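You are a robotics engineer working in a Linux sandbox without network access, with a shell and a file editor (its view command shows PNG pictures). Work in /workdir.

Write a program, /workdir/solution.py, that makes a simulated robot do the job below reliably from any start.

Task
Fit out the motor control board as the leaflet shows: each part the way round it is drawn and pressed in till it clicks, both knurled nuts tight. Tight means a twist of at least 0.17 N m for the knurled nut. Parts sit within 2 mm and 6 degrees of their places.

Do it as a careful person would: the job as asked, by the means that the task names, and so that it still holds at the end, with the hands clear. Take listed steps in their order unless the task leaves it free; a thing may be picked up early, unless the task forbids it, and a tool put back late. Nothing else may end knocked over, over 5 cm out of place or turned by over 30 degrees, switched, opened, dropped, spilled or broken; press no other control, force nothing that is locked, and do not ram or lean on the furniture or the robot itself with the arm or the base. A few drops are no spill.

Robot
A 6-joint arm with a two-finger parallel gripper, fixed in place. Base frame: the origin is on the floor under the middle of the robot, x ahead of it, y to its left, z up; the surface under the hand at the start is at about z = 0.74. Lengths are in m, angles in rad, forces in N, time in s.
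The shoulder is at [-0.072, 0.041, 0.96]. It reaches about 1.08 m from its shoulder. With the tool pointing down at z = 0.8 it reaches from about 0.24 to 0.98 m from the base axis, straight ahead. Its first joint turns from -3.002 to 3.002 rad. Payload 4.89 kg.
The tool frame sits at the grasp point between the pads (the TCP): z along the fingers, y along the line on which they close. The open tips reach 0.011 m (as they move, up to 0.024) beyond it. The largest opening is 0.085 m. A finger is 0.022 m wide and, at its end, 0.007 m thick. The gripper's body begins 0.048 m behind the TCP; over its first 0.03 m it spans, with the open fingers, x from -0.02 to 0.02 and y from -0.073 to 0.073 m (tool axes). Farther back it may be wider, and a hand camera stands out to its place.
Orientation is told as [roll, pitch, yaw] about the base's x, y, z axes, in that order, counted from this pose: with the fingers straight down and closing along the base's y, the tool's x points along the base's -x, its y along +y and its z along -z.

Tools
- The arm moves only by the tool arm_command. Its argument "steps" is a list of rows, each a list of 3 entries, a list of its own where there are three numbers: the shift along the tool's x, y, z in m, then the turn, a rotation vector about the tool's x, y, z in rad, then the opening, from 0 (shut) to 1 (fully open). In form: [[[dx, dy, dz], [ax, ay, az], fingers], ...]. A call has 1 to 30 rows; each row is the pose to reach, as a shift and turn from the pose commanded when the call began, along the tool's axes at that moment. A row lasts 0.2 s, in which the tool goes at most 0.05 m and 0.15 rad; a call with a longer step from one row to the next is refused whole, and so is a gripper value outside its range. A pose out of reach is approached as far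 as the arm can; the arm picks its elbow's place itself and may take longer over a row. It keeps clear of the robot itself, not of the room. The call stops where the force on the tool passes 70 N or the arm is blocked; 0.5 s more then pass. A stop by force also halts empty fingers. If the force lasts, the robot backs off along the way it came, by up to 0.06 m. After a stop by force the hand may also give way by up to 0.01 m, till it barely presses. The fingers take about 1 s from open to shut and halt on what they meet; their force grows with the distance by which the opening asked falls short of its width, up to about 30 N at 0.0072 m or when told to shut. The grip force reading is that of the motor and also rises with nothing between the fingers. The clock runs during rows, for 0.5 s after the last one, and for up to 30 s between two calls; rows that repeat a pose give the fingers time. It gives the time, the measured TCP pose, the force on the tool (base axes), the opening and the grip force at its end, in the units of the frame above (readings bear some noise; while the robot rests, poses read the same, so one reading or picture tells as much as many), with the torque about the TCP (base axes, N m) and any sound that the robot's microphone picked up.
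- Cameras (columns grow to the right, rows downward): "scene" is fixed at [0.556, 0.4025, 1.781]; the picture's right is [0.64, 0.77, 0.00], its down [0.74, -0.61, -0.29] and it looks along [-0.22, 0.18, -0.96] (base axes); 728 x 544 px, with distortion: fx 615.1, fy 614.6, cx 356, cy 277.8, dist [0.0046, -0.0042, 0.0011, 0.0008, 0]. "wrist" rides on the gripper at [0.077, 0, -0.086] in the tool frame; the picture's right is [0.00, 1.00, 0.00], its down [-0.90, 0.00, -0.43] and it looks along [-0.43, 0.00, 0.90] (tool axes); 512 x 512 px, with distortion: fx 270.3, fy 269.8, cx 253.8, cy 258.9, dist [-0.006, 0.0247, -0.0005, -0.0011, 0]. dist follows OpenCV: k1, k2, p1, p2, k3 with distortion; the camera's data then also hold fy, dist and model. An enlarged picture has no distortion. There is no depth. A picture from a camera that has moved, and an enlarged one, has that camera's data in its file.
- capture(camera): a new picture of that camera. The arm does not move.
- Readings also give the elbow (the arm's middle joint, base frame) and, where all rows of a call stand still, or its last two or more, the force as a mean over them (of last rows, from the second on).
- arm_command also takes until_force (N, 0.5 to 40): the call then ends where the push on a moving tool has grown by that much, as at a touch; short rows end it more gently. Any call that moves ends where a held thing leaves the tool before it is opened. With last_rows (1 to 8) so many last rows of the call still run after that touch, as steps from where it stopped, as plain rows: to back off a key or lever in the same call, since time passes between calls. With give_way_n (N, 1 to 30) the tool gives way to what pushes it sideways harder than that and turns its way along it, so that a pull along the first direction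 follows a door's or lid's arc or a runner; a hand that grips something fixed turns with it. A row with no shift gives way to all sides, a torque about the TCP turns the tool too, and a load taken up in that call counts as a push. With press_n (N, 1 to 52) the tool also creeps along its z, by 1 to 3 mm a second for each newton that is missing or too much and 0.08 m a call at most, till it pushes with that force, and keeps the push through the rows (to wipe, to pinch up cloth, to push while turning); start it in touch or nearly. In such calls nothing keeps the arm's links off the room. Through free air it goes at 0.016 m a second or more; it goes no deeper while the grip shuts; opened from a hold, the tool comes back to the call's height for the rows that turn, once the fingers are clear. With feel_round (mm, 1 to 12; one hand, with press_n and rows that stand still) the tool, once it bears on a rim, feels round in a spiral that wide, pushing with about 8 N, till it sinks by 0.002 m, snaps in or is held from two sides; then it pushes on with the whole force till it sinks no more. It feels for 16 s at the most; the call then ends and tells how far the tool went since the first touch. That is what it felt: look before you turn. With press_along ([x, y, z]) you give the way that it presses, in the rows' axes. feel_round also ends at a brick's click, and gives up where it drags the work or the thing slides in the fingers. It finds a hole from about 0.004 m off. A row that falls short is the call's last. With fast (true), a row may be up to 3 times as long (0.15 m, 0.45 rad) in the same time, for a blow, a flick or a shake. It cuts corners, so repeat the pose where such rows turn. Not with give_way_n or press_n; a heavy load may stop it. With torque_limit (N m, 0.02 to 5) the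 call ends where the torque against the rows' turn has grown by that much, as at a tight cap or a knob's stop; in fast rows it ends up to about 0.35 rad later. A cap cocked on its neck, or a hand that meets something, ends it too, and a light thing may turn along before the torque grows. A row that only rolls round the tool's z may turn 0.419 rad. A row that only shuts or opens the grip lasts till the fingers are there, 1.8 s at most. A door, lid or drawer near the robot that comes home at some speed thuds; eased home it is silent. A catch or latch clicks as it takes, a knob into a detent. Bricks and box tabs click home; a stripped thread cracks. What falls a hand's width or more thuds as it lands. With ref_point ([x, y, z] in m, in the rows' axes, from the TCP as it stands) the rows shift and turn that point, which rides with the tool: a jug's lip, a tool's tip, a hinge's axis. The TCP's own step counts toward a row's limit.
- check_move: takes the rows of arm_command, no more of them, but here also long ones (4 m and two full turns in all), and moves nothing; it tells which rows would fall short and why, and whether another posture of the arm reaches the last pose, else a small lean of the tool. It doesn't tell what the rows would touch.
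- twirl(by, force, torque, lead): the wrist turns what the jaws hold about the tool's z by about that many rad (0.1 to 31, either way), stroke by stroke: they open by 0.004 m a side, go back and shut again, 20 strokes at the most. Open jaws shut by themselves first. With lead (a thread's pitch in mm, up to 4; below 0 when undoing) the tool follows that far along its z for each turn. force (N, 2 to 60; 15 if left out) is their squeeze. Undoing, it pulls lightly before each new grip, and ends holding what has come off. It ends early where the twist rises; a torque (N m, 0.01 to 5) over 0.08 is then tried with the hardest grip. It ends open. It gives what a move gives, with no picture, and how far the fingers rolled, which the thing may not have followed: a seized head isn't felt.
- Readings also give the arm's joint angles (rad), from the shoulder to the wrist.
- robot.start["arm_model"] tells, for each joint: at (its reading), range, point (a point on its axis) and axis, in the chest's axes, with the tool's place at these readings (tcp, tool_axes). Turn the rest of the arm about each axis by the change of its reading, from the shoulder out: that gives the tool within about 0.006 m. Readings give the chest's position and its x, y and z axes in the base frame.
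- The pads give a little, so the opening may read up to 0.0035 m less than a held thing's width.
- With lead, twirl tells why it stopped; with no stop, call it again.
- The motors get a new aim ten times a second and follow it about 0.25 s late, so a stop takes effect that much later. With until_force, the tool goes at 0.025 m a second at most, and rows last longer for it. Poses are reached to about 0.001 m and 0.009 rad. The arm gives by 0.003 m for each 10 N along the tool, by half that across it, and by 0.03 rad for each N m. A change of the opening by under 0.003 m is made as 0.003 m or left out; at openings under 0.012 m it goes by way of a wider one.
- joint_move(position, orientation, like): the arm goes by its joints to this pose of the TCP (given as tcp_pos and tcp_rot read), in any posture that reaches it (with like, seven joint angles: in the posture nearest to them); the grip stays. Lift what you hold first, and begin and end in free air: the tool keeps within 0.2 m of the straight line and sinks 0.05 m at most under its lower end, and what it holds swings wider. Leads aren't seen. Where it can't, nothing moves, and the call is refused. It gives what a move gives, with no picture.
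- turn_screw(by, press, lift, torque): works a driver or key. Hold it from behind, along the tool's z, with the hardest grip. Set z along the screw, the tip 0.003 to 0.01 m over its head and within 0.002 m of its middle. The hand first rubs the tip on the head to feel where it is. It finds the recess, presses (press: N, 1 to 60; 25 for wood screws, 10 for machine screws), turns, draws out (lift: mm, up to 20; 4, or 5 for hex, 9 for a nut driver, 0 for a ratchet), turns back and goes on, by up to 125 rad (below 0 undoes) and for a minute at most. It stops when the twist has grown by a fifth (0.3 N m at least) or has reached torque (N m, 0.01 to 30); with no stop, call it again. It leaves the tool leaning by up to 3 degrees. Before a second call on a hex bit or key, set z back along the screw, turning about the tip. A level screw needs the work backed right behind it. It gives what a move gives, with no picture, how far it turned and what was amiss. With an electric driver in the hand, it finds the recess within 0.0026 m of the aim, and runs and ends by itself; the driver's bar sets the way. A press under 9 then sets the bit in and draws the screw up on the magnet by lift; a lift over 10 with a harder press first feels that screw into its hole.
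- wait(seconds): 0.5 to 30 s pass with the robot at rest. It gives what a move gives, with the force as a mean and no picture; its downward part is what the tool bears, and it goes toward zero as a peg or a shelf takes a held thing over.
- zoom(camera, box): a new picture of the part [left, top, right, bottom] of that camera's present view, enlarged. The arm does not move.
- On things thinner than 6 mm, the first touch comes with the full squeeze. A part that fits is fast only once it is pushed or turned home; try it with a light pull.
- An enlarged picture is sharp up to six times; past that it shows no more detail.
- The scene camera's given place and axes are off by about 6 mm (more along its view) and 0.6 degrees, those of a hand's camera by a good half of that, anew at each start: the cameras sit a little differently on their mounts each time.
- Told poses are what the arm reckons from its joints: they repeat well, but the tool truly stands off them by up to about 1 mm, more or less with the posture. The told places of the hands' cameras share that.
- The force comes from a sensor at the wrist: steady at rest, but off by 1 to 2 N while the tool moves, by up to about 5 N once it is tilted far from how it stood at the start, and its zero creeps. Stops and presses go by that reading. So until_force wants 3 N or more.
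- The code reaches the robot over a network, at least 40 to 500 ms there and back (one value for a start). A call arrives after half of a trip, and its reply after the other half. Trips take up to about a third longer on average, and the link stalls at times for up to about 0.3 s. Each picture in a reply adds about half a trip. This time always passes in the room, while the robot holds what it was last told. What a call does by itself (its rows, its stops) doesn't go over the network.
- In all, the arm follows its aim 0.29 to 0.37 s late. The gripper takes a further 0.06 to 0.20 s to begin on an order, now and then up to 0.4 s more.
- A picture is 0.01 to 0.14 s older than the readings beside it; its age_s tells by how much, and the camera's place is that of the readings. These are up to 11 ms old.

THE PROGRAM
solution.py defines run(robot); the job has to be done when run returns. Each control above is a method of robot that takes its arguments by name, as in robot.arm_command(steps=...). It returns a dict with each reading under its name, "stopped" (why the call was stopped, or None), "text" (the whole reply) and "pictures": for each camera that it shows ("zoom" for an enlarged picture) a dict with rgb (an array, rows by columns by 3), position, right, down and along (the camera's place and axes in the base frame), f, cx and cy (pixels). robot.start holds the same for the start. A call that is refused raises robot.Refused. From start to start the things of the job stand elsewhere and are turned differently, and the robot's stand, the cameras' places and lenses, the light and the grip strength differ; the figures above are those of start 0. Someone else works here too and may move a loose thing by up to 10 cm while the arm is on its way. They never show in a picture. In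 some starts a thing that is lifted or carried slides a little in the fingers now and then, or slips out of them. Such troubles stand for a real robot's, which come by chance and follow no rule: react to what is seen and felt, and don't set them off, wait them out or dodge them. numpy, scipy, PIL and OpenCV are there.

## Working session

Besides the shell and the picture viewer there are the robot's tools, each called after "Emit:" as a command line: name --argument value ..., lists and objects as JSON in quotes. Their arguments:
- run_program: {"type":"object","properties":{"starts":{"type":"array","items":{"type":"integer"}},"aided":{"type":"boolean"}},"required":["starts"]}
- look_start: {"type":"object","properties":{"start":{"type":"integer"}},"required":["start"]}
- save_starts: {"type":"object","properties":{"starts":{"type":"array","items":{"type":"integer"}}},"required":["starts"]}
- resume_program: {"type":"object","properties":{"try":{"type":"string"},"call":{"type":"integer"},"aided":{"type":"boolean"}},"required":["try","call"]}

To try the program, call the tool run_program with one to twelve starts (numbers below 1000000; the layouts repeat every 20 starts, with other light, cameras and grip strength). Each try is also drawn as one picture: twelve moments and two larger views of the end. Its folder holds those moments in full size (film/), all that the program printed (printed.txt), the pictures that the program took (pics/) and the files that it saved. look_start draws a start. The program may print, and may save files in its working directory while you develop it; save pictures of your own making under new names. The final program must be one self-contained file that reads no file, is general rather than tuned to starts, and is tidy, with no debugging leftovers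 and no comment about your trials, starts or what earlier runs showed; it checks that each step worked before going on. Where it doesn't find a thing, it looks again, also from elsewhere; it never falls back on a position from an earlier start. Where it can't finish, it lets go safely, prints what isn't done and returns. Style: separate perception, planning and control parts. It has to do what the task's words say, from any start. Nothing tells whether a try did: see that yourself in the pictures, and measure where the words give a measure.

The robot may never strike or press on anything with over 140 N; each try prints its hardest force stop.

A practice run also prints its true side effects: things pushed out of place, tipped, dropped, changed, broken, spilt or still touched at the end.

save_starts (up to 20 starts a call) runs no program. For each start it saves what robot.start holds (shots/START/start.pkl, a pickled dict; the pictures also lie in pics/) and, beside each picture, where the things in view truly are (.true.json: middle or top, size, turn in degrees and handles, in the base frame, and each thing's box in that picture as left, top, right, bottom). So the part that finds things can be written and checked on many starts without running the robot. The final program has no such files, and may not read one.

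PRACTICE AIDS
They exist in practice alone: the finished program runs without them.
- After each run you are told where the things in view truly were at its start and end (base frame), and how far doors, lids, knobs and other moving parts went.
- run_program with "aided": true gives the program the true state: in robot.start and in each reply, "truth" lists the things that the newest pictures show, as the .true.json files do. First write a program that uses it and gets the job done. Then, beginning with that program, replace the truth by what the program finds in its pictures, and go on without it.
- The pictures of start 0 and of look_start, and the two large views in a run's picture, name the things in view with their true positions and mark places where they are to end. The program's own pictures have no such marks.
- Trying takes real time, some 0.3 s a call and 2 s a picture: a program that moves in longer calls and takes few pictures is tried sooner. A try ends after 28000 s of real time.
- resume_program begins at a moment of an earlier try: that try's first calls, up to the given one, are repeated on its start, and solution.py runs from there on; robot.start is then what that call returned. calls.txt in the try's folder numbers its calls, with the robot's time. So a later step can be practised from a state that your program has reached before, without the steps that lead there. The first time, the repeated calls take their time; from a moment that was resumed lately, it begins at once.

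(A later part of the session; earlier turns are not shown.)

```bash
cd /workdir/dev; cat p4_map.py p5_space.py
```

```text
@dataclass(eq=False)
class Thing:
    kind: Kind
    T: np.ndarray
    doubt: float = 0.0

    @property
    def middle(self):
        return apply(self.T, self.kind.shape.middle)


class World:
    """What has been seen so far. seated maps the number of a place on the board to the part's pose on the board."""

    def __init__(self):
        self.table = TABLE_HEIGHT
        self.fixtures, self.loose, self.seated = {}, [], {}
        self.clutter = Boxes.of([])

    @property
    def board(self):
        return self.fixtures[BOARD]

    def things(self):
        mounted = [Thing(PLACES[n][0], self.board.T @ T) for n, T in self.seated.items()]
        return list(self.fixtures.values()) + mounted + self.loose

    def known(self, *without):
        return [(thing.kind.shape, thing.T) for thing in self.things() if thing not in without]

    def missing(self):
        """The kinds of which a part has yet to be found."""
        seen = [thing.kind for thing in self.things()]
        return [kind for kind in PART_KINDS if seen.count(kind) < sum(k is kind for k, _ in PLACES)]


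class TableMap:
    """A grid on the table, and what some views from above show in each of its cells."""
    PITCH = 4 * MM

    def __init__(self, views, centre, reach, table):
        self.views, self.table = views, table
        steps = np.arange(-reach, reach, self.PITCH)
        self.points = np.stack([*np.meshgrid(centre[0] + steps, centre[1] + steps), np.full((len(steps),) * 2, table + 0.01)], -1)
        self.pixels = [view.project(self.points).astype(np.float32) for view in views]
        self.weights = [(view.shows(self.points, 2) * unit(view.eye - self.points)[..., 2] ** 12).astype(np.float32)
                        for view in views]
        self.seen = np.sum(self.weights, 0) > 0
        self.expect([])

    def expect(self, known):
        self.views = [view.amid(known) for view in self.views]

    def gather(self, image_of, blur=1.5 * MM, over_leaflet=True):
        """The mean over the views of an image made from each."""
        total, weights = 0, 1e-9
        for view, uv, weight in zip(self.views, self.pixels, self.weights):
            sigma = blur * view.f / (view.eye[2] - self.table)
            material = view.backdrop[1]
            clear = material >= 0
            if not over_leaflet:
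                clear &= cv2.dilate((material == CARD).astype(np.uint8), np.ones((9, 9), np.uint8)) == 0
            layers = cv2.GaussianBlur(np.dstack([image_of(view) * clear, clear]).astype(np.float32), (0, 0), sigma)
            cells = cv2.remap(layers, uv[..., 0], uv[..., 1], cv2.INTER_LINEAR)
            total, weights = total + weight * cells[..., 0], weights + weight * (cells[..., 1] + 0.01)
        return (total / weights).astype(np.float32)

    def peaks(self, image, apart, count):
        """The cells of the highest values, none nearer to another than the given distance."""
        image, cells = image.copy(), []
        for _ in range(count):
            cells.append(np.unravel_index(image.argmax(), image.shape))
            image[self.distance(self.points[cells[-1]]) < apart] = -np.inf
        return cells

    def distance(self, point):
        return np.linalg.norm((self.points - point)[..., :2], axis=-1)

    def scan(self, kind, count, allowed=True):
        """The likeliest poses of a large thing that stands upright on the table."""
        if kind is LEAFLET:
            shape, strange = LEAFLET_FOOT, (2 * self.strange() - 1) * self.seen
            evidence = {CARD: strange, WOOD: -strange}
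        else:
            shape, evidence = kind.shape, {m: self.gather(lambda view: view.evidence(m)) for m in kind.telltale}
        n = 2 * int(np.linalg.norm(shape.corners[:, :2], axis=1).max() / self.PITCH) + 3
        above = View(np.zeros((n, n, 3)), pose(np.diag([1, -1, -1]), 20 * EZ), 20 / self.PITCH, n // 2, n // 2)
        ids = render(shape, np.eye(4), above)[::-1]
        layers = [(image, ((ids >= 0) & (shape.material[ids] == m)).astype(np.float32)) for m, image in evidence.items()]
        best, heading = np.full(self.seen.shape, -np.inf), np.zeros(self.seen.shape)
        for degrees in range(0, 360, 6):
            turn = cv2.getRotationMatrix2D((n // 2, n // 2), -degrees, 1)
            score = sum(cv2.filter2D(image, -1, cv2.warpAffine(layer, turn, (n, n)), borderType=cv2.BORDER_CONSTANT)
                        for image, layer in layers)
            heading[score > best] = degrees * DEG
            best = np.maximum(best, score)
        cells = self.peaks(np.where(allowed, best, -np.inf), 0.08, count)
        return [flat_pose([*self.points[cell][:2], self.table], heading[cell]) for cell in cells if best[cell] > 0]

    def find_fixture(self, kind, allowed=True):
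        """The fit of the board, a mat or the leaflet, or None."""
        fits = []
        for rough in self.scan(kind, 2, allowed):
            outline = apply(rough, kind.shape.corners * [1, 1, 0])
            views = sorted(self.views, key=lambda view: -view.shows(outline).mean())[:4]
            views = [view for view in views if view.shows(outline).any()]
            for T in [rough] + lookalikes(kind, rough) if views else ():
                prior = T, stiffness([0.03, 0.03, 0.002], [0.002, 0.002, 0.1])
                fit = refine(kind.shape, T, views, np.array([5, 3.5, 2.5, 1.7, 1.2]) * MM, prior, 1 * MM)
                fits.append(appraise(kind.shape, fit, views, 1.2 * MM))
        fits = [fit for fit in fits if fit.colour > 0.5 and fit.edges > 0.3]
        return max(fits, key=lambda fit: fit.colour + 8 * fit.edges, default=None)

    def strange(self):
        """For each cell, from 0 to 1, how little it looks like what is expected there."""
        return self.gather(lambda view: ANY_COLOUR[view.cells] > view.background, over_leaflet=False)

    def clutter(self):
        """The cells of things too large to be parts, such as a cloth, or what lies beyond the table."""
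        solid = ndimage.binary_opening(self.strange() > 0.6, np.ones((14, 14)))
        return ndimage.binary_propagation(solid, mask=ndimage.binary_dilation(solid, iterations=8) & (self.strange() > 0.6))

    def table_top(self):
        """The cells that lie on the table: those amid cells that look as expected."""
        plain = ndimage.binary_opening(self.seen & (self.strange() < 0.3), np.ones((4, 4)))
        return ndimage.binary_fill_holes(ndimage.binary_closing(plain, np.ones((9, 9))))

    def near(self, things, margin):
        """The cells within a margin of the things' outlines."""
        cells = np.zeros(self.seen.shape, bool)
        for thing in things:
            local, shape = apply(inv(thing.T), self.points)[..., :2], thing.kind.shape
            cells |= np.linalg.norm(local - local.clip(shape.low[:2], shape.high[:2]), axis=-1) <= margin
        return cells

    def boxes(self, cells, height):
        """Boxes of this height over the given cells."""
        k, bounds = 5, []
        coarse = ndimage.maximum_filter(cells, k)[k // 2::k, k // 2::k]
        points, half = self.points[k // 2::k, k // 2::k, :2], k * self.PITCH / 2
        for row, line_points in zip(coarse, points):
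            for run, in ndimage.find_objects(ndimage.label(row)[0]):
                bounds.append([[*(line_points[run][0] - half), self.table], [*(line_points[run][-1] + half), self.table + height]])
        return Boxes.of(bounds)

    def hint(self, kind, allowed):
        """The point at which a loose part of this kind most seems to lie, or None."""
        if kind is BRIDGE:
            return next((apply(T, kind.shape.middle) for T in self.scan(kind, 1, allowed)), None)
        heat = self.gather(lambda view: np.max([view.evidence(m) for m in kind.telltale], 0).clip(1) - 1,
                           0.3 * kind.shape.radius, over_leaflet=False) * allowed
        cell, = self.peaks(heat, 0, 1)
        return self.points[cell] + 5 * MM * EZ if heat[cell] > 0.08 else None


# ======================================================================================
# Planning: the arm's reach, what is in its way, and how to take and turn a part.
# ======================================================================================

SHOULDER_POINT = np.array([0.06, 0.0, 0.96])
UPPER_ARM, FOREARM, SIDE_OFFSET, WRIST_OFFSET, HAND_LENGTH = 0.425, 0.392, 0.134, 0.1, 0.242
JOINT_LOW = np.array([-2.9, -1.6, 0.2, -1.1, 0.3, -3.0])
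JOINT_HIGH = np.array([2.9, 1.9, 2.8, 4.7, 2.85, 3.0])
FULL_GAP = 0.0852


def arm_posture(tools):
    """For each tool pose the joint angles (nan where out of reach) and boxes round wrist and forearm."""
    x, y, z = tools[:, :3, :3].transpose(2, 0, 1)
    wrist = tools[:, :3, 3] - HAND_LENGTH * z
    w = wrist - SHOULDER_POINT
    radius = np.maximum(np.hypot(w[:, 0], w[:, 1]), 0.15)
    pan = np.arctan2(w[:, 1], w[:, 0]) - np.arcsin(SIDE_OFFSET / radius)
    out = np.c_[np.cos(pan), np.sin(pan), 0 * pan]
    side = np.cross(EZ, out)
    pitch = np.arctan2(-np.sum(z * out, 1), -z[:, 2])
    link = out * np.cos(pitch)[:, None] - EZ * np.sin(pitch)[:, None]
    u = np.sqrt(radius ** 2 - SIDE_OFFSET ** 2) - WRIST_OFFSET * np.cos(pitch)
    v = w[:, 2] + WRIST_OFFSET * np.sin(pitch)
    bend = np.arccos(np.clip((u * u + v * v - UPPER_ARM ** 2 - FOREARM ** 2) / (2 * UPPER_ARM * FOREARM), -1, 1))
    lift = np.arctan2(u, v) - np.arctan2(FOREARM * np.sin(bend), UPPER_ARM + FOREARM * np.cos(bend))
    joints = np.c_[pan, lift, bend, lift + bend - pitch, np.arccos(np.clip(np.sum(z * side, 1), -1, 1)),
                   np.arctan2(np.sum(link * y, 1), -np.sum(link * x, 1))]

    fore = out * np.sin(lift + bend)[:, None] + EZ * np.cos(lift + bend)[:, None]
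    knuckle = wrist - WRIST_OFFSET * link
    boxes = Boxes(np.stack([wrist - 0.05 * link, knuckle - 0.09 * side, knuckle - 0.127 * side - 0.2 * fore], 1),
                  np.stack([np.stack([a, b, np.cross(a, b)], -1) for a, b in ((link, z), (side, link), (fore, side))], 1),
                  np.array([[0.115, 0.052, 0.052], [0.105, 0.052, 0.052], [0.2, 0.055, 0.055]]))
    camera = tools[:, None, :3, 3] + 0.08 * x[:, None] - 0.102 * z[:, None]
    folded = boxes.distance(camera)[:, 1:].min(1) < 0.025
    joints[folded | (radius < 0.25) | np.any((joints < JOINT_LOW) | (joints > JOINT_HIGH), 1)] = np.nan
    return joints, boxes


class Boxes:
    """Oriented boxes: centres (..., n, 3), axes (..., n, 3, 3) and half sizes (n, 3)."""

    def __init__(self, centre, axes, half):
        self.centre, self.axes, self.half = centre, axes, half

    @staticmethod
    def of(bounds, grow=0.0):
        bounds = np.asarray(bounds, float).reshape(-1, 2, 3)
        return Boxes(bounds.mean(1), np.tile(np.eye(3), (len(bounds), 1, 1)), np.ptp(bounds, axis=1) / 2 + grow)

    def __add__(self, other):
        return Boxes(np.concatenate([self.centre, other.centre], -2), np.concatenate([self.axes, other.axes], -3),
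                     np.concatenate([self.half, other.half]))

    def __getitem__(self, which):
        return Boxes(self.centre[..., which, :], self.axes[..., which, :, :], self.half[which])

    def at(self, T):
        R = T[..., None, :3, :3]
        return Boxes((R @ self.centre[..., None])[..., 0] + T[..., None, :3, 3], R @ self.axes, self.half)

    def extent(self):
        return (np.abs(self.axes) @ self.half[..., None])[..., 0]

    def lowest(self):
        return (self.centre - self.extent())[..., 2].min(-1)

    def distance(self, point):
        local = ((point - self.centre)[..., None, :] @ self.axes)[..., 0, :]
        return np.linalg.norm(np.maximum(np.abs(local) - self.half, 0), axis=-1)

    def cut(self, start, ends):
        """Whether the line from start to each of the ends passes through a box."""
        origin = ((start - self.centre)[:, None] @ self.axes)[:, 0]
        step = np.einsum("ki,nij->knj", ends - start, self.axes) + 1e-12
        a, b = (-self.half - origin) / step, (self.half - origin) / step
        return np.any(np.minimum(a, b).max(-1).clip(0) < np.maximum(a, b).min(-1).clip(None, 1), -1)

    def clearance(self, fixed, most):
        """For each of k placings of these boxes the gap to the fixed boxes, up to the most of interest."""
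        gap = np.full(len(self.centre), float(most))
        reach = self.extent() + most
        low, high = (self.centre - reach).min((0, 1)), (self.centre + reach).max((0, 1))
        extent = fixed.extent()
        near = np.all((fixed.centre + extent > low) & (fixed.centre - extent < high), 1)
        fixed, extent = fixed[near], extent[near]
        close = True
        for axis in range(3):
            apart = np.abs(self.centre[..., axis, None] - fixed.centre[:, axis])
            close = close & (apart < reach[..., axis, None] + extent[:, axis])
        k, i, j = np.nonzero(close)
        A = self.axes[k, i].transpose(0, 2, 1)
        R, t = A @ fixed.axes[j], A @ (fixed.centre[j] - self.centre[k, i])[..., None]
        S, a, b = np.abs(R), self.half[i][:, :, None], fixed.half[j][:, None, :]
        p, q = [1, 2, 0], [2, 0, 1]
        crossed = (np.abs(t[:, q] * R[:, p] - t[:, p] * R[:, q]) - a[:, p] * S[:, q] - a[:, q] * S[:, p]
                   - b[..., p] * S[..., q] - b[..., q] * S[..., p] - 1e-6) / np.sqrt(np.maximum(1 - R * R, 1e-6))
        faces = np.maximum(np.abs(t[..., 0]) - a[..., 0] - (S * b).sum(2), np.abs((t * R).sum(1)) - b[:, 0] - (S * a).sum(1))
        np.minimum.at(gap, k, np.maximum(faces.max(1), np.where(S < 0.9999, crossed, -1).max((1, 2))))
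        return gap


def finger_boxes(gap, narrowest=None):
    """The pads and their backs over a stroke from gap to narrowest, in the tool's frame."""
    inner = gap if narrowest is None else narrowest
    g, tip = gap / MM / 2, finger_tip(np.clip(0.0114, inner, gap)) / MM
    boxes = Boxes.of([])
    for s in (-1, 1):
        boxes += Boxes.of(np.array([[-11, s * inner / MM / 2, tip - 39], [11, s * (g + 8), tip],
                                    [-7.5, s * g, tip - 40], [7.5, s * (g + 14), tip - 6]]) * MM)
        boxes += Boxes(np.array([[0, s * (g + 16.2), tip - 28]]) * MM, rot(EX * s * 0.378)[None],
                       np.array([[7.5, 6, 21]]) * MM)
    return boxes


def palm_boxes(gap):
    """The links, the gripper's body and the camera, with some room to spare."""
    g, tip = gap / MM / 2, finger_tip(gap) / MM
    wide = max(g + 32, 63)
    return Boxes.of(np.array([
        [-15, -g - 32, tip - 61], [15, g + 32, tip - 37], [-22, -wide, -102], [22, wide, tip - 58],
        [-41, -45, -190], [41, 45, -94], [-46, -46, -295], [46, 46, -150], [-41, -45, -100], [41, 45, -80],
        [-59, -21, -125], [-30, 21, -80], [30, -17, -124], [101, 17, -80]]) * MM)


def hand_boxes(gap, narrowest=None):
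    return finger_boxes(gap, narrowest) + palm_boxes(gap)


def leaflet_boxes():
    """The tent with the stand behind it, and the wall beyond."""
    slope = rot(EX * -np.arctan2(138, 265))
    face = Boxes.of(np.array([[-210, 0, -120], [210, 150, 300]]) * MM).at(pose(slope))
    return face + Boxes.of(np.array([[-210, 138, 0], [210, 290, 265], [-1500, 400, 0], [1500, 500, 1000]]) * MM)


class Space:
    """What the arm has to keep clear of."""

    def __init__(self, world, without=(), headroom=0.0):
        self.floor = world.table + headroom
        self.boxes = world.clutter
        for thing in world.things():
            if thing.kind is LEAFLET:
                boxes = leaflet_boxes().at(thing.T)
                self.boxes += Boxes(boxes.centre, boxes.axes, boxes.half + thing.doubt)
            elif thing not in without:
                self.boxes += Boxes.of(thing.kind.shape.boxes, thing.doubt).at(thing.T)

    def room(self, tools, hand, most=10 * MM):
        """The gap round hand and arm at each tool pose; negative where they collide or cannot reach."""
        tools = np.reshape(tools, (-1, 4, 4))
        joints, arm = arm_posture(tools)
        gap = np.full(len(tools), -1.0)
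        reached = np.flatnonzero(~np.isnan(joints[:, 0]))
        for part in np.array_split(reached, len(reached) // 100 + 1) if len(reached) else ():
            boxes = hand.at(tools[part]) + Boxes(arm.centre[part], arm.axes[part], arm.half)
            gap[part] = np.minimum(boxes.lowest() - self.floor, boxes.clearance(self.boxes, most))
        return gap


def swing_and_spin(T):
    """A tool's orientation as a lean (rotation vector) after a spin about the vertical."""
    swing = turn_onto(-EZ, T[:3, 2])
    return rotvec(swing), yaw_of(swing.T @ T[:3, :3] @ DOWN)


def line(A, B, step=0.04, turn=0.12):
    """Poses on the straight way from A to B, without A."""
    spin = rotvec(B[:3, :3] @ A[:3, :3].T)
    n = int(np.ceil(max(distance_between(A, B) / step, np.linalg.norm(spin) / turn, 0.5)))
    return [pose(rot(spin * s) @ A[:3, :3], A[:3, 3] + s * (B - A)[:3, 3]) for s in np.arange(1, n + 1) / n]


def leg(A, B):
    """Poses from A to B that spin the hand the way round that its last joint allows."""
    (lean_a, spin_a), (lean_b, spin_b) = swing_and_spin(A), swing_and_spin(B)
    joints = arm_posture(np.array([A, B]))[0]
    wanted = np.nan_to_num(np.diff(joints[:, 0] - joints[:, 5])[0])
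    spin = wanted + (spin_b - spin_a - wanted + np.pi) % (2 * np.pi) - np.pi
    turn = abs(spin) + np.linalg.norm(lean_b - lean_a)
    n = 3 * int(np.ceil(max(distance_between(A, B) / 0.045, turn / 0.14, 0.5)))
    return [pose(rot(lean_a + s * (lean_b - lean_a)) @ rot(EZ * (spin_a + s * spin)) @ DOWN,
                 A[:3, 3] + s * (B - A)[:3, 3]) for s in np.arange(1, n + 1) / n]


def detours(A, B, floor):
    """Lists of poses to pass on the way from A to B, the simplest first."""
    def raised(T, height, inward=0.0, upright=False):
        p = T[:3, 3] - inward * unit((T[:3, 3] - SHOULDER_POINT) * [1, 1, 0])
        R = rot(EZ * swing_and_spin(T)[1]) @ DOWN if upright else T[:3, :3]
        return pose(R, [p[0], p[1], max(p[2], floor + height)])

    yield []
    for inward, height in itertools.product((0, 0.06, 0.15), (0.08, 0.12, 0.17, 0.25)):
        a, b = raised(A, height, inward), raised(B, height, inward)
        yield from ([a], [b], [a, b])
        if inward:
            yield [raised(A, height), a, b, raised(B, height)]
    for inward, height in itertools.product((0.1, 0.2, 0.3), (0.14, 0.25)):
        a, b = raised(A, height, inward, True), raised(B, height, inward, True)
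        middle = raised(shifted(A, (B - A)[:3, 3] / 2), height, inward, True)
        yield from ([middle], [a, b], [raised(A, 0.1), a, b, raised(B, 0.1)],
                    [raised(A, height, inward), a, middle, b, raised(B, height, inward)])


def plan_way(space, A, B, hand, margin=12 * MM):
    """A list of poses, one for each row, that leads from A to B without touching anything."""
    ends = space.room(np.array([A, B]), hand, margin) - 1 * MM
    for vias in detours(A, B, space.floor):
        stops = [A] + vias + [B]
        if np.any(space.room(np.array(stops), hand, margin)[1:-1] < min(ends.min(), 0)):
            continue
        legs = [leg(a, b) for a, b in zip(stops, stops[1:]) if not np.allclose(a, b)] or [[B] * 3]
        poses = np.concatenate(legs)
        away = [np.linalg.norm(poses[:, :3, 3] - T[:3, 3], axis=1) + 0.1 * np.linalg.norm(poses[:, :3, :3] - T[:3, :3], axis=(1, 2))
                for T in (A, B)]
        needed = np.minimum(ends[0] + 0.15 * away[0], ends[1] + 0.15 * away[1]).clip(None, margin - 1 * MM)
        joints = arm_posture(poses)[0]
        if np.all(space.room(poses, hand, margin) >= needed) and not np.any(np.abs(np.diff(joints, axis=0)) > 0.5):
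            return [T for poses in legs for T in poses[2::3] + poses[-1:]]
    return None


def plan_look(space, mount, tool, point, distance, taken, leans, frame, hand):
    """A tool pose from which the hand camera sees a point, from another side than the views taken.

    leans are the wanted angles of the sight from the vertical; frame is how far the point may lie from the
    middle of the part of the picture that the fingers leave free.
    """
    sights = np.array([rot(EZ * a) @ rot(EY * lean * DEG) @ -EZ
                       for lean in {*leans, 5, 20, 47} for a in np.arange(0, 360, 90 if lean < 10 else 20) * DEG])
    turns = np.array([rot(EZ * a) @ rot(EY * -pitch * DEG) @ DOWN
                      for a in swing_and_spin(tool)[1] + np.arange(0, 360, 20) * DEG for pitch in (-35, -18, 0, 15, 30, 45)])
    lean = np.arccos(-sights[:, 2])
    cost = 2 * np.abs(lean[:, None] - np.array(leans) * DEG).min(1)
    for eye in taken:
        cost += 3 * np.maximum(55 * DEG - np.arccos(np.clip(sights @ unit(point - eye), -1, 1)), 0)
    cost += 3 * space.boxes.cut(point + 4 * MM * EZ, point - distance * sights)
    seen = np.einsum("si,tij->stj", sights, turns @ mount[:3, :3])
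    x, y = seen[..., 0] / seen[..., 2], seen[..., 1] / seen[..., 2]
    y = y + 0.3
    s, t = np.nonzero((seen[..., 2] > 0) & (np.abs(x) < np.where(y < 0.3, frame, 0.1)) & (np.abs(y) < np.minimum(frame, 0.36)))
    turned = np.arccos(np.clip((np.sum(turns * tool[:3, :3], (1, 2)) - 1) / 2, -1, 1))
    cost = cost[s] + 0.25 * turned[t] + 0.3 * np.hypot(x, y)[s, t]
    for farther in (1, 1.2, 1.5):
        tools = np.tile(np.eye(4), (len(s), 1, 1))
        tools[:, :3, :3] = turns[t]
        tools[:, :3, 3] = point - farther * distance * sights[s] - turns[t] @ mount[:3, 3]
        order = np.argsort(cost + np.linalg.norm(tools[:, :3, 3] - tool[:3, 3], axis=1))
        for part in np.array_split(order, len(order) // 60 + 1):
            free = space.room(tools[part], hand, 20 * MM) > 18 * MM
            if free.any():
                return tools[part[free.argmax()]]
    return None


@cache
def hand_shape(gap):
    """The fingers and the front of the gripper, as what they hide from the hand camera."""
    boxes, solids = finger_boxes(gap)[[1, 2, 4, 5]] + palm_boxes(gap)[[1, 4]], []
    g, tip = gap / MM / 2, finger_tip(gap) / MM
    boxes += Boxes.of([np.array([[-14, s * (g - 4), tip - 63], [14, s * (g + 32), tip - 37]]) * MM for s in (-1, 1)])
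    for centre, axes, half in zip(boxes.centre / MM, boxes.axes, boxes.half / MM):
        faces = block(0, 0, *(2 * half[:2]), -half[2], half[2], BLACK).faces
        solids.append(Solid([(q @ axes.T + centre, m, bevel) for q, m, bevel in faces]))
    return Shape(solids)
```

```bash
cd /workdir/dev; cat p6_grasp.py p7_arm.py p8_survey.py dbg.py e.py x6.py
```

```text
STAND_OFF = 55 * MM
HOVER = 26 * MM


@dataclass
class Move:
    """How to take a part and where to put it: into its place, or down on the table the better way up."""
    hold: np.ndarray
    width: float
    opening: float
    back: np.ndarray
    goal: np.ndarray
    fits: bool
    turns_left: int
    cost: float


def lean_of(tools):
    return np.arccos(np.clip(-tools[..., 2, 2], -1, 1))


def crowding(gap):
    """The cost of having so little room."""
    return 0.25 * np.maximum(4 - gap / MM, 0) + 0.05 * np.maximum(8 - gap / MM, 0) + np.where(gap < 0.5 * MM, np.inf, 0)


def holds_on(shape, grip, T):
    """Tool poses in the part's frame that put the pads on a grip from above, and their costs."""
    low, high = np.array(grip.low) * MM, np.array(grip.high) * MM
    middle, size = (low + high) / 2, high - low
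    closing, u, v = np.roll(np.eye(3), -grip.axis, 0)
    spin = pose(rot(EZ * grip.spin))
    width, narrow = size @ closing, min(size @ u, size @ v)
    share = (np.arange(7) - 3) / 7
    patch = (share[:, None, None] * size * u + share[:, None] * size * v).reshape(-1, 3)
    step = 1 * MM if narrow < 6 * MM else 2 * MM
    deep, aside = (g.ravel() for g in np.meshgrid(np.arange(-8 * MM, 13 * MM, step), np.arange(-12 * MM, 13 * MM, 2 * step)))
    holds, costs = [], []
    for angle, y in itertools.product(np.arange(0, 360, 5) * DEG, (closing, -closing)):
        z = u * np.cos(angle) + v * np.sin(angle)
        x = np.cross(y, z)
        if ((T @ spin)[:3, :3] @ z)[2] > -np.cos(62 * DEG):
            continue
        inside = np.minimum(deep[:, None] - patch @ z, 11 * MM - np.abs(patch @ x - aside[:, None]))
        covered = np.clip(inside / (1.5 * MM), 0, 1).mean(1)
        area = covered * (size @ u) * (size @ v) / MM ** 2
        good = area > min(6, 0.3 * (size @ u) * (size @ v) / MM ** 2)
        batch = np.tile(pose(np.c_[x, y, z]), (good.sum(), 1, 1))
        batch[:, :3, 3] = middle + np.outer(deep[good] - finger_tip(width), z) + np.outer(aside[good], x)
        holds.append(batch)
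        costs.append((grip.cost + 20 / (8 + area) + 0.6 * (1 - covered) + 0.02 * np.abs(aside) / MM)[good])
    if not holds:
        return np.zeros((0, 4, 4)), np.zeros(0), width
    holds, costs = np.concatenate(holds), np.concatenate(costs)
    bounds = shape.boxes[:, :, grip.axis]
    proud = (bounds[:, 0] < low[grip.axis] - 0.4 * MM) | (bounds[:, 1] > high[grip.axis] + 0.4 * MM)
    free = palm_boxes(width)[:1].at(holds).clearance(Boxes.of(shape.boxes), 1 * MM) > 0
    if proud.any():
        free &= finger_boxes(width + 8 * MM, width)[[0, 1, 3, 4]].at(holds).clearance(Boxes.of(shape.boxes[proud]), 2 * MM) > 1.4 * MM
    return spin @ holds[free], costs[free], width


def rest_pose(shape, down, spot, yaw):
    R = rot(EZ * yaw) @ turn_onto(unit(down), -EZ)
    middle = R @ shape.middle
    return pose(R, spot - [middle[0], middle[1], (shape.corners @ R.T)[:, 2].min()])


class MovePlanner:
    """Finds the next move that brings one part nearer to its place."""

    def __init__(self, world, thing, place, spots, shunned=()):
        self.kind, self.spots, self.shunned = thing.kind, spots, shunned
        self.space = Space(world, [thing])
        self.places = [] if place is None else [place @ twin for twin in self.kind.twins]
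        self.start = thing.T
        self.prospects = {}

    def plan(self):
        return self._best(self.start, self.shunned, True)

    def _options(self, T, shunned):
        """Rows of (cost, hold, width, opening, goal); goal is a place's number, or -1 less a rest's."""
        rows, shape = [], self.kind.shape
        for grip in self.kind.grips:
            holds, costs, width = holds_on(shape, grip, T)
            hand = hand_boxes(width + 5 * MM, width)
            keep = hand.at(T @ holds).lowest() > self.space.floor + 0.5 * MM
            holds, costs = holds[keep], costs[keep]
            costs = costs + 0.7 * lean_of(T @ holds) ** 2 + 0.3 * np.abs((T @ holds)[:, 2, 1]) / 0.2
            for other in shunned:
                costs += 1.5 * (np.sum(holds[:, :3, :3] * other[:3, :3], (1, 2)) > 2.9)
            ends = []
            for n, place in enumerate(self.places):
                lean = lean_of(place @ holds)
                camera_low = np.maximum(-(place @ holds)[:, 2, 0], 0)
                ends.append((n, np.where(lean <= self.kind.lean, 1.5 * lean + 2 * camera_low, np.inf)))
            for n, (down, left) in enumerate(self.kind.rests):
                tools = rest_pose(shape, down, np.zeros(3), 0) @ holds
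                spare = np.minimum(hand.at(tools).lowest() - 0.5 * MM, 8 * MM)
                ends.append((-1 - n, 6 * (1 + left) + 0.7 * lean_of(tools) ** 2 + crowding(spare)))
            for goal, extra in ends:
                for spare, tight in ((10 * MM, 0), (6 * MM, 0.5), (3.5 * MM, 1.2)):
                    able = np.isfinite(extra)
                    if able.any():
                        rows.append((costs[able] + extra[able] + tight, holds[able], width, width + spare, goal))
        return rows

    def _best(self, T, shunned, look_ahead):
        queue = []
        for costs, holds, width, opening, goal in self._options(T, shunned):
            order = np.argsort(costs)
            queue += [(costs[part], holds, part, width, opening, goal) for part in np.array_split(order, len(order) // 120 + 1)]
        best = None
        for costs, holds, part, width, opening, goal in sorted(queue, key=lambda row: row[0][0]):
            limit = np.inf if best is None else best.cost - (0.15 if look_ahead else 2)
            if costs[0] > limit:
                break
            holds, hand = holds[part], hand_boxes(opening, width)
            checks = [(T, hand, True)]
            if goal >= 0:
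                release = hand_boxes(width + 5 * MM, width)
                checks += [(self.places[goal], release, True)]
                checks += [(shifted(self.places[goal], up * EZ), release, False) for up in (10 * MM, HOVER)]
            for where, boxes, counts in checks:
                alive = costs < limit
                if alive.any():
                    extra = crowding(self.space.room(where @ holds[alive], boxes, 8 * MM))
                    costs[alive] += extra if counts else np.where(np.isinf(extra), np.inf, 0)
            for i in np.argsort(costs)[:3]:
                move = costs[i] < limit and self._complete(T, holds[i], width, opening, goal, costs[i], look_ahead)
                if move:
                    best = move
                    break
        return best

    def _complete(self, T, hold, width, opening, goal, cost, look_ahead):
        """Adds the way in and out, and for a set-down the spot, to a hold that is clear where the part lies."""
        tool, hand = T @ hold, hand_boxes(opening)
        outward = unit((tool[:3, 3] - SHOULDER_POINT) * [1, 1, 0])
        ways = [EZ, unit(EZ - tool[:3, 2]), -tool[:3, 2], unit(EZ - 0.6 * outward)]
        steps = np.array([3, 7, 13, 22, 36, STAND_OFF / MM]) * MM
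        room = [np.min(self.space.room([shifted(tool, way * s) for s in steps], hand) - 0.1 * steps) for way in ways]
        way = int(np.argmax(np.minimum(room, 2 * MM) - 0.2 * MM * np.arange(len(ways))))
        if room[way] < 0 or np.any(self.space.room([shifted(tool, EZ * s) for s in steps[:4]], hand_boxes(width)) < 0):
            return None
        if goal >= 0:
            return Move(hold, width, opening, ways[way], self.places[goal], True, -1, cost)
        down, left = self.kind.rests[-1 - goal]
        target = self._set_down(hold, width, down, left) if look_ahead else T
        return None if target is None else Move(hold, width, opening, ways[way], target, False, left, cost)

    def _set_down(self, hold, width, down, left):
        """A free spot and heading at which the part can be let go and its next move is easy."""
        hand, found = hand_boxes(width + 8 * MM, width), []
        for n, spot in enumerate(self.spots):
            rests = np.array([rest_pose(self.kind.shape, down, spot, yaw * DEG) for yaw in range(0, 360, 30)])
            tools = rests @ hold
            aloft = tools + pose(np.zeros((3, 3)), HOVER * EZ) * [[1], [1], [1], [0]]
            free = (self.space.room(tools, hand) > 0.5 * MM) & (self.space.room(aloft, hand, 25 * MM) > 20 * MM)
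            free &= Boxes.of(self.kind.shape.boxes).at(rests).clearance(self.space.boxes, 40 * MM) > 30 * MM
            outward = unit((spot - SHOULDER_POINT) * [1, 1, 0])
            for k in sorted(np.flatnonzero(free), key=lambda k: -abs(tools[k, :3, 1] @ outward))[:4]:
                key = (tuple(down), n, k)
                if self.places and key not in self.prospects:
                    self.prospects[key] = self._best(rests[k], (), False)
                after = self.prospects.get(key)
                if not self.places or (after and after.turns_left < left):
                    return rests[k]
                found.append(rests[k])
            if len(found) >= 8:
                break
        return None


# ======================================================================================
# Control: the arm, the cameras and the order of the work.
# ======================================================================================

MOUNT = pose(rot(EY * -0.4453) @ rot(EZ * np.pi / 2), (0.077, 0, -0.087))


class Trouble(Exception):
    """A step did not go as it should; the caller tries it another way."""


class Arm:
    """Moves the tool along lists of poses and keeps track of where it is."""

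    def __init__(self, robot):
        self.robot, self.reading = robot, robot.start
        self.tool, self.opening = self.measured(), FULL_GAP
        self.load = Boxes.of([])
        self.clicks = 0

    def measured(self):
        return pose(Rotation.from_euler("xyz", self.reading["tcp_rot"]).as_matrix() @ DOWN, self.reading["tcp_pos"])

    @property
    def gap(self):
        return self.reading["finger_gap"]

    @property
    def force(self):
        return np.array(self.reading["contact_force"])

    def boxes(self):
        return hand_boxes(self.gap) + self.load

    def note(self, reading):
        self.reading = reading
        return reading["stopped"]

    def follow(self, poses, **options):
        """Runs through the poses; returns why the robot stopped early, or None."""
        for first in range(0, len(poses), 30):
            part = poses[first:first + 30]
            local = inv(self.tool) @ np.array(part)
            steps = [[T[:3, 3].tolist(), rotvec(T[:3, :3]).tolist(), self.opening / FULL_GAP] for T in local]
            stopped = self.note(self.robot.arm_command(steps=steps, **options))
            astray = distance_between(self.measured(), part[-1]) > 4 * MM or angle_between(self.measured(), part[-1]) > 0.03
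            self.tool = self.measured() if stopped or astray else part[-1]
            if stopped or astray:
                return stopped or "the arm fell short"
        return None

    def glide(self, target, step=0.02, settle=1, **options):
        return self.follow(line(self.tool, target, step) + [target] * settle, **options)

    def set_gap(self, opening):
        self.opening = min(max(opening, 0.0), FULL_GAP)
        self.follow([self.tool] * 3)

    def travel(self, space, target):
        """Goes to a pose on a way that is clear."""
        way = plan_way(space, self.tool, target, self.boxes())
        if way is None:
            raise Trouble("no clear way")
        stopped = self.follow(way + [target])
        if stopped:
            raise Trouble(stopped)


@dataclass
class Shot:
    rgb: np.ndarray
    tool: np.ndarray
    lens: tuple
    gap: float


def camera_pose(picture):
    U, _, V = np.linalg.svd(np.c_[picture["right"], picture["down"], picture["along"]])
    return pose(U @ V, picture["position"])


class Eyes:
    """Takes pictures, and brings the hand camera to where it sees a point."""

    def __init__(self, robot, arm, world):
        self.robot, self.arm, self.world = robot, arm, world
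        self.mount, self.gains = MOUNT, None
        picture = robot.start["pictures"]["wrist"]
        self.lens, self.width = (picture["f"], picture["cx"], picture["cy"]), len(picture["rgb"])

    def scene(self):
        picture = self.robot.capture(camera="scene")["pictures"]["scene"]
        rgb = picture["rgb"]
        return View(rgb * balance([rgb]), camera_pose(picture), picture["f"], picture["cx"], picture["cy"])

    def shoot(self, point, radius):
        """An enlarged picture of what lies within a radius of a point."""
        view = View(np.zeros((1, 1, 3)), self.arm.tool @ self.mount, *self.lens)
        half = int(np.clip(radius * view.f / view.to_camera(point)[2], self.width / 12 + 1, self.width / 2))
        middle = np.clip(np.round(view.project(point)), half, self.width - half).astype(int)
        box = np.r_[middle - half, middle + half].tolist()
        picture = self.robot.zoom(camera="wrist", box=box)["pictures"]["zoom"]
        self.arm.tool = camera_pose(picture) @ inv(MOUNT)
        return Shot(picture["rgb"], self.arm.tool, (picture["f"], picture["cx"], picture["cy"]), self.arm.gap)

    def view(self, shot, known=(), mount=None):
        gap = round(shot.gap, 3)
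        return View(shot.rgb * self.gains, shot.tool @ (self.mount if mount is None else mount), *shot.lens,
                    [(hand_shape(gap), shot.tool), (pads_shape(gap), shot.tool)], known)

    def look(self, point, radius, distance, count=1, lean=33, headroom=0.035, taken=()):
        """Shots of a point from up to so many sides."""
        space, shots = Space(self.world, headroom=headroom), []
        eyes = [apply(shot.tool, self.mount[:3, 3]) for shot in taken]
        frame = max(0.12, 0.75 - 1.3 * radius / distance)
        for _ in range(count + 2):
            tool = plan_look(space, self.mount, self.arm.tool, point, distance, eyes, (lean,), frame, self.arm.boxes())
            if tool is None or len(shots) == count:
                break
            eyes.append(apply(tool, self.mount[:3, 3]))
            with suppress(Trouble):
                self.arm.travel(space, tool)
                shots.append(self.shoot(point, radius))
        return shots


class Survey:
    """Finds the fixtures and the loose parts, and keeps the world up to date."""
    ABOVE_ALL = 0.29

    def __init__(self, arm, eyes, world):
        self.arm, self.eyes, self.world = arm, eyes, world
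        self.shots, self.map = [], None

    def find_fixtures(self):
        world = self.world
        self._glimpse()
        for margin in (0.15, 0.17, 0.25):
            self._fly_over(margin)
            self.eyes.gains = balance([shot.rgb for shot in self.shots])
            self._place_fixtures(BOARD, *MATS, LEAFLET)
            if len(world.fixtures) == 4 and not self._unseen(0.1).any():
                break
        if BOARD not in world.fixtures or LEAFLET not in world.fixtures:
            raise Trouble("the board and its leaflet were not found")
        self._calibrate()
        self._place_fixtures(*MATS, LEAFLET)

    def _glimpse(self):
        """Finds board and mats roughly with the scene camera, swinging the arm aside if it hides them."""
        start = self.arm.tool
        for swing in (-35, 35, -70, 70, None):
            view = self.eyes.scene()
            self.map = TableMap([view], view.on_plane(view.centre, self.world.table), 0.75, self.world.table)
            self._fit_fixtures(BOARD, *MATS)
            if BOARD in self.world.fixtures:
                return
            if swing is None:
                raise Trouble("the board was not found")
            with suppress(Trouble):
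                aside = pose(p=SHOULDER_POINT) @ pose(rot(EZ * swing * DEG)) @ pose(p=-SHOULDER_POINT) @ start
                self.arm.travel(Space(self.world, headroom=self.ABOVE_ALL), aside)

    def _fit_fixtures(self, *kinds):
        world = self.world
        for kind in kinds:
            self.map.expect(world.known(*[world.fixtures.get(other) for other in kinds[kinds.index(kind):]]))
            allowed = self.map.distance(world.board.T[:3, 3]) < 0.28 if kind is LEAFLET else True
            fit = self.map.find_fixture(kind, allowed)
            if fit:
                world.fixtures[kind] = Thing(kind, fit.T, 8 * MM if kind is LEAFLET else 0.0)
        self.map.expect(world.known())

    def _place_fixtures(self, *kinds):
        world = self.world
        self.map = TableMap([self.eyes.view(shot) for shot in self.shots], world.board.T[:3, 3], 0.72, world.table)
        self._fit_fixtures(*kinds)
        world.clutter = self.map.boxes(self.map.clutter() & ~self.map.near(self._work_things(), 0.02), 0.07)

    def _work_things(self):
        return [thing for kind, thing in self.world.fixtures.items() if kind is not LEAFLET]

    def _unseen(self, margin):
        """The cells round the work that no shot has shown from above."""
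        cells = self.map.near(self._work_things(), margin) & (self.map.distance(SHOULDER_POINT) < 1.08)
        for shot in self.shots:
            view = View(shot.rgb, shot.tool @ self.eyes.mount, *shot.lens)
            cells &= ~view.shows(self.map.points, 12) | (self.map.distance(view.eye) > 0.33)
        return cells

    def _fly_over(self, margin, area=True):
        """Takes shots from high up till the table round the work is covered."""
        centres = self.map.near(self._work_things(), margin - 0.09)
        headroom = 0.1 if LEAFLET in self.world.fixtures else self.ABOVE_ALL
        for _ in range(24):
            gain = ndimage.uniform_filter((self._unseen(margin) & area) * 1.0, int(0.32 / self.map.PITCH), mode="constant")
            gain *= centres * (1 - 0.6 * self.map.distance(self.arm.tool[:3, 3]).clip(0, 1))
            if gain.max() < 0.008:
                return
            point = self.map.points[self.map.peaks(gain, 0, 1)[0]]
            centres &= self.map.distance(point) > 0.06
            self.shots += self.eyes.look(point, 0.21, 0.42, lean=5, headroom=headroom)

    def _calibrate(self):
        eyes, arm, world = self.eyes, self.arm, self.world
        boards = eyes.look(apply(world.board.T, 0.02 * EZ), 0.115, 0.25, 4, lean=25)
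        if len(boards) < 2:
            raise Trouble("the board cannot be looked at closely")
        arm.set_gap(0.05)
        arm.follow([arm.tool] * 2)
        pads = [eyes.shoot(apply(arm.tool, [0, s * (arm.gap / 2 + 3 * MM), finger_tip(arm.gap) - 18 * MM]), 28 * MM)
                for s in (-1, 1)]
        eyes.mount, world.board.T = calibrate(MOUNT, world.board.T, [eyes.view(shot) for shot in boards],
                                              [eyes.view(shot) for shot in pads], arm.gap)
        world.table = world.board.T[2, 3]
        arm.set_gap(FULL_GAP)

    def find_parts(self, kinds, margins=(0.16, 0.16, 0.3)):
        """Looks for the missing parts of these kinds, each time afresh and farther out."""
        world = self.world
        for again, margin in enumerate(margins):
            if not set(kinds) & set(world.missing()):
                return
            if again or not self.shots:
                self.shots = []
                self._fly_over(margin)
                self._place_fixtures()
            self.map.expect(world.known())
            allowed = self.map.near(self._work_things(), margin) & self.map.table_top() & ~self.map.clutter()
            for kind in sorted(kinds, key=lambda kind: -kind.shape.area):
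                misses = 0
                while kind in world.missing() and misses < 3:
                    point = self.map.hint(kind, allowed)
                    if point is None:
                        break
                    others = [other for other in world.missing() if (other is BRIDGE) == (kind is BRIDGE)]
                    thing = self.inspect(point, others)
                    misses += thing is None
                    if thing is None or np.linalg.norm(thing.middle - point) < 10 * MM:
                        allowed &= self.map.distance(point) > 10 * MM
                    self.map.expect(world.known())

    def inspect(self, point, kinds):
        """Looks closely at a point; the part that lies there is added to the world and returned."""
        world, shots = self.world, []
        radius = max(kind.shape.radius for kind in kinds) + 16 * MM
        for count in (3, 2):
            shots = self.eyes.look(point, radius, 0.19 if radius < 0.05 else 0.24, count, taken=shots) + shots[:1]
            views = [self.eyes.view(shot, world.known()) for shot in shots]
            if sum(strange_area(view, point) for view in views) < 60 * MM ** 2 * len(views):
                note("nothing at", point)
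                return None
            found = views and identify(kinds, views, point, world.table)
            note("inspect", point, len(shots), found and (found[0].name, found[1]))
            if found:
                world.loose.append(Thing(found[0], found[1].T))
                return world.loose[-1]
        return None


import pickle, time
np.set_printoptions(precision=1, suppress=True, linewidth=200)
DBG = dict(shots=[], arm=None)
def fmt(a):
    if isinstance(a, Fit): return 'fit(s%.2f c%.2f e%.2f sh%.2f %s tilt %.0f)' % (a.score, a.colour, a.edges, a.shown, a.T[:3, 3] * 1e3, np.arccos(np.clip(a.T[2, 2], -1, 1)) / DEG)
    if isinstance(a, np.ndarray): return str(a * 1e3)
    if isinstance(a, tuple): return ' '.join(fmt(x) for x in a)
    if isinstance(a, float): return '%.2f' % a
    return str(a)
def note(*a):
    print('[p%d c%d t%.0f]' % (len(DBG['shots']), DBG.get('calls', 0), DBG['arm'].reading['clock'] if DBG['arm'] else 0), fmt(a), flush=True, file=DBG.get('notes'))
_shoot = Eyes.shoot
def shoot(self, point, radius):
    s = _shoot(self, point, radius); DBG['shots'].append(dict(tool=s.tool, lens=s.lens, gap=s.gap, point=point, radius=radius, world=dump_world(self.world))); return s
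Eyes.shoot = shoot
ALLK = {k.name: k for k in [*PART_KINDS, BOARD, *MATS, LEAFLET]}
def dump_world(w):
    return dict(table=w.table, fixtures=[(t.kind.name, t.T.copy(), t.doubt) for t in w.fixtures.values()], loose=[(t.kind.name, t.T.copy(), t.doubt) for t in w.loose], seated=dict(w.seated), clutter=(w.clutter.centre, w.clutter.axes, w.clutter.half))
def load_world(w, d):
    w.table = d['table']; w.fixtures = {ALLK[n]: Thing(ALLK[n], T, x) for n, T, x in d['fixtures']}; w.loose = [Thing(ALLK[n], T, x) for n, T, x in d['loose']]; w.seated = dict(d['seated']); w.clutter = Boxes(*d['clutter'])
class Counted:
    def __init__(s, robot): s.r = robot; s.start = robot.start; s.Refused = robot.Refused; s.log = open('texts.txt', 'w'); DBG['notes'] = open('notes.txt', 'w'); DBG['shots'] = []; DBG['calls'] = 0
    def __getattr__(s, name):
        def call(**k):
            r = getattr(s.r, name)(**k); DBG['calls'] = DBG.get('calls', 0) + 1
            if name not in ('zoom', 'capture'): s.log.write('%d %s %s rows %d | %s\n' % (DBG['calls'], name, {a: b for a, b in k.items() if a != 'steps'}, len(k.get('steps', ())), r['text'].replace('\n', ' / '))); s.log.flush()
            return r
        return call
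def save_state(eyes, world):
    pickle.dump(dict(shots=DBG['shots'], mount=eyes.mount, gains=eyes.gains, world=dump_world(world), lens=eyes.lens, spots=getattr(world, 'spots', None)), open('state.pkl', 'wb'))
import os,sys; os.chdir('/workdir/dev'); sys.path.insert(0,'/workdir/dev')
from d import *
ex(open('/workdir/dev/base.txt').read()+' dbg t_dev',globals())
np.set_printoptions(precision=2,suppress=True,linewidth=170)
class Run:
    def __init__(s,name):
        s.dir=glob.glob(f'/workdir/runs/{name}*')[0] if not os.path.exists(f'/workdir/runs/{name}') else f'/workdir/runs/{name}'; s.st=pickle.load(open(s.dir+'/state.pkl','rb')); s.files=sorted(glob.glob(s.dir+'/pics/*_zoom.png'),key=lambda f:int(os.path.basename(f).split('_')[0])); s.n=len(s.st['shots']); s.files=s.files[len(s.files)-s.n:]
        s.mount,s.gains=s.st['mount'],s.st['gains']
    def shot(s,i): d=s.st['shots'][i]; return Shot(np.array(Image.open(s.files[i]).convert('RGB')),d['tool'],d['lens'],d['gap'])
    def world(s,i=None): w=World(); load_world(w,s.st['world'] if i is None else s.st['shots'][i]['world']); return w
    def view(s,i,known=None): return Eyes.view(s,s.shot(i),s.world(i).known() if known is None else known)
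    def point(s,i): return s.st['shots'][i]['point']
def run(robot):
    robot=Counted(robot); arm=Arm(robot); DBG['arm']=arm; w=World(); eyes=Eyes(robot,arm,w); sv=Survey(arm,eyes,w); t0=time.time()
    try:
        sv.find_fixtures(); note('fixtures',len(sv.shots),*[(k.name,t.T[:3,3],yaw_of(t.T)/DEG) for k,t in w.fixtures.items()])
        sv.find_parts(PART_KINDS,(.16,.16))
        print(len(DBG['shots']),'missing',[k.name for k in w.missing()],time.time()-t0,time.process_time())
    finally: save_state(eyes,w)
```

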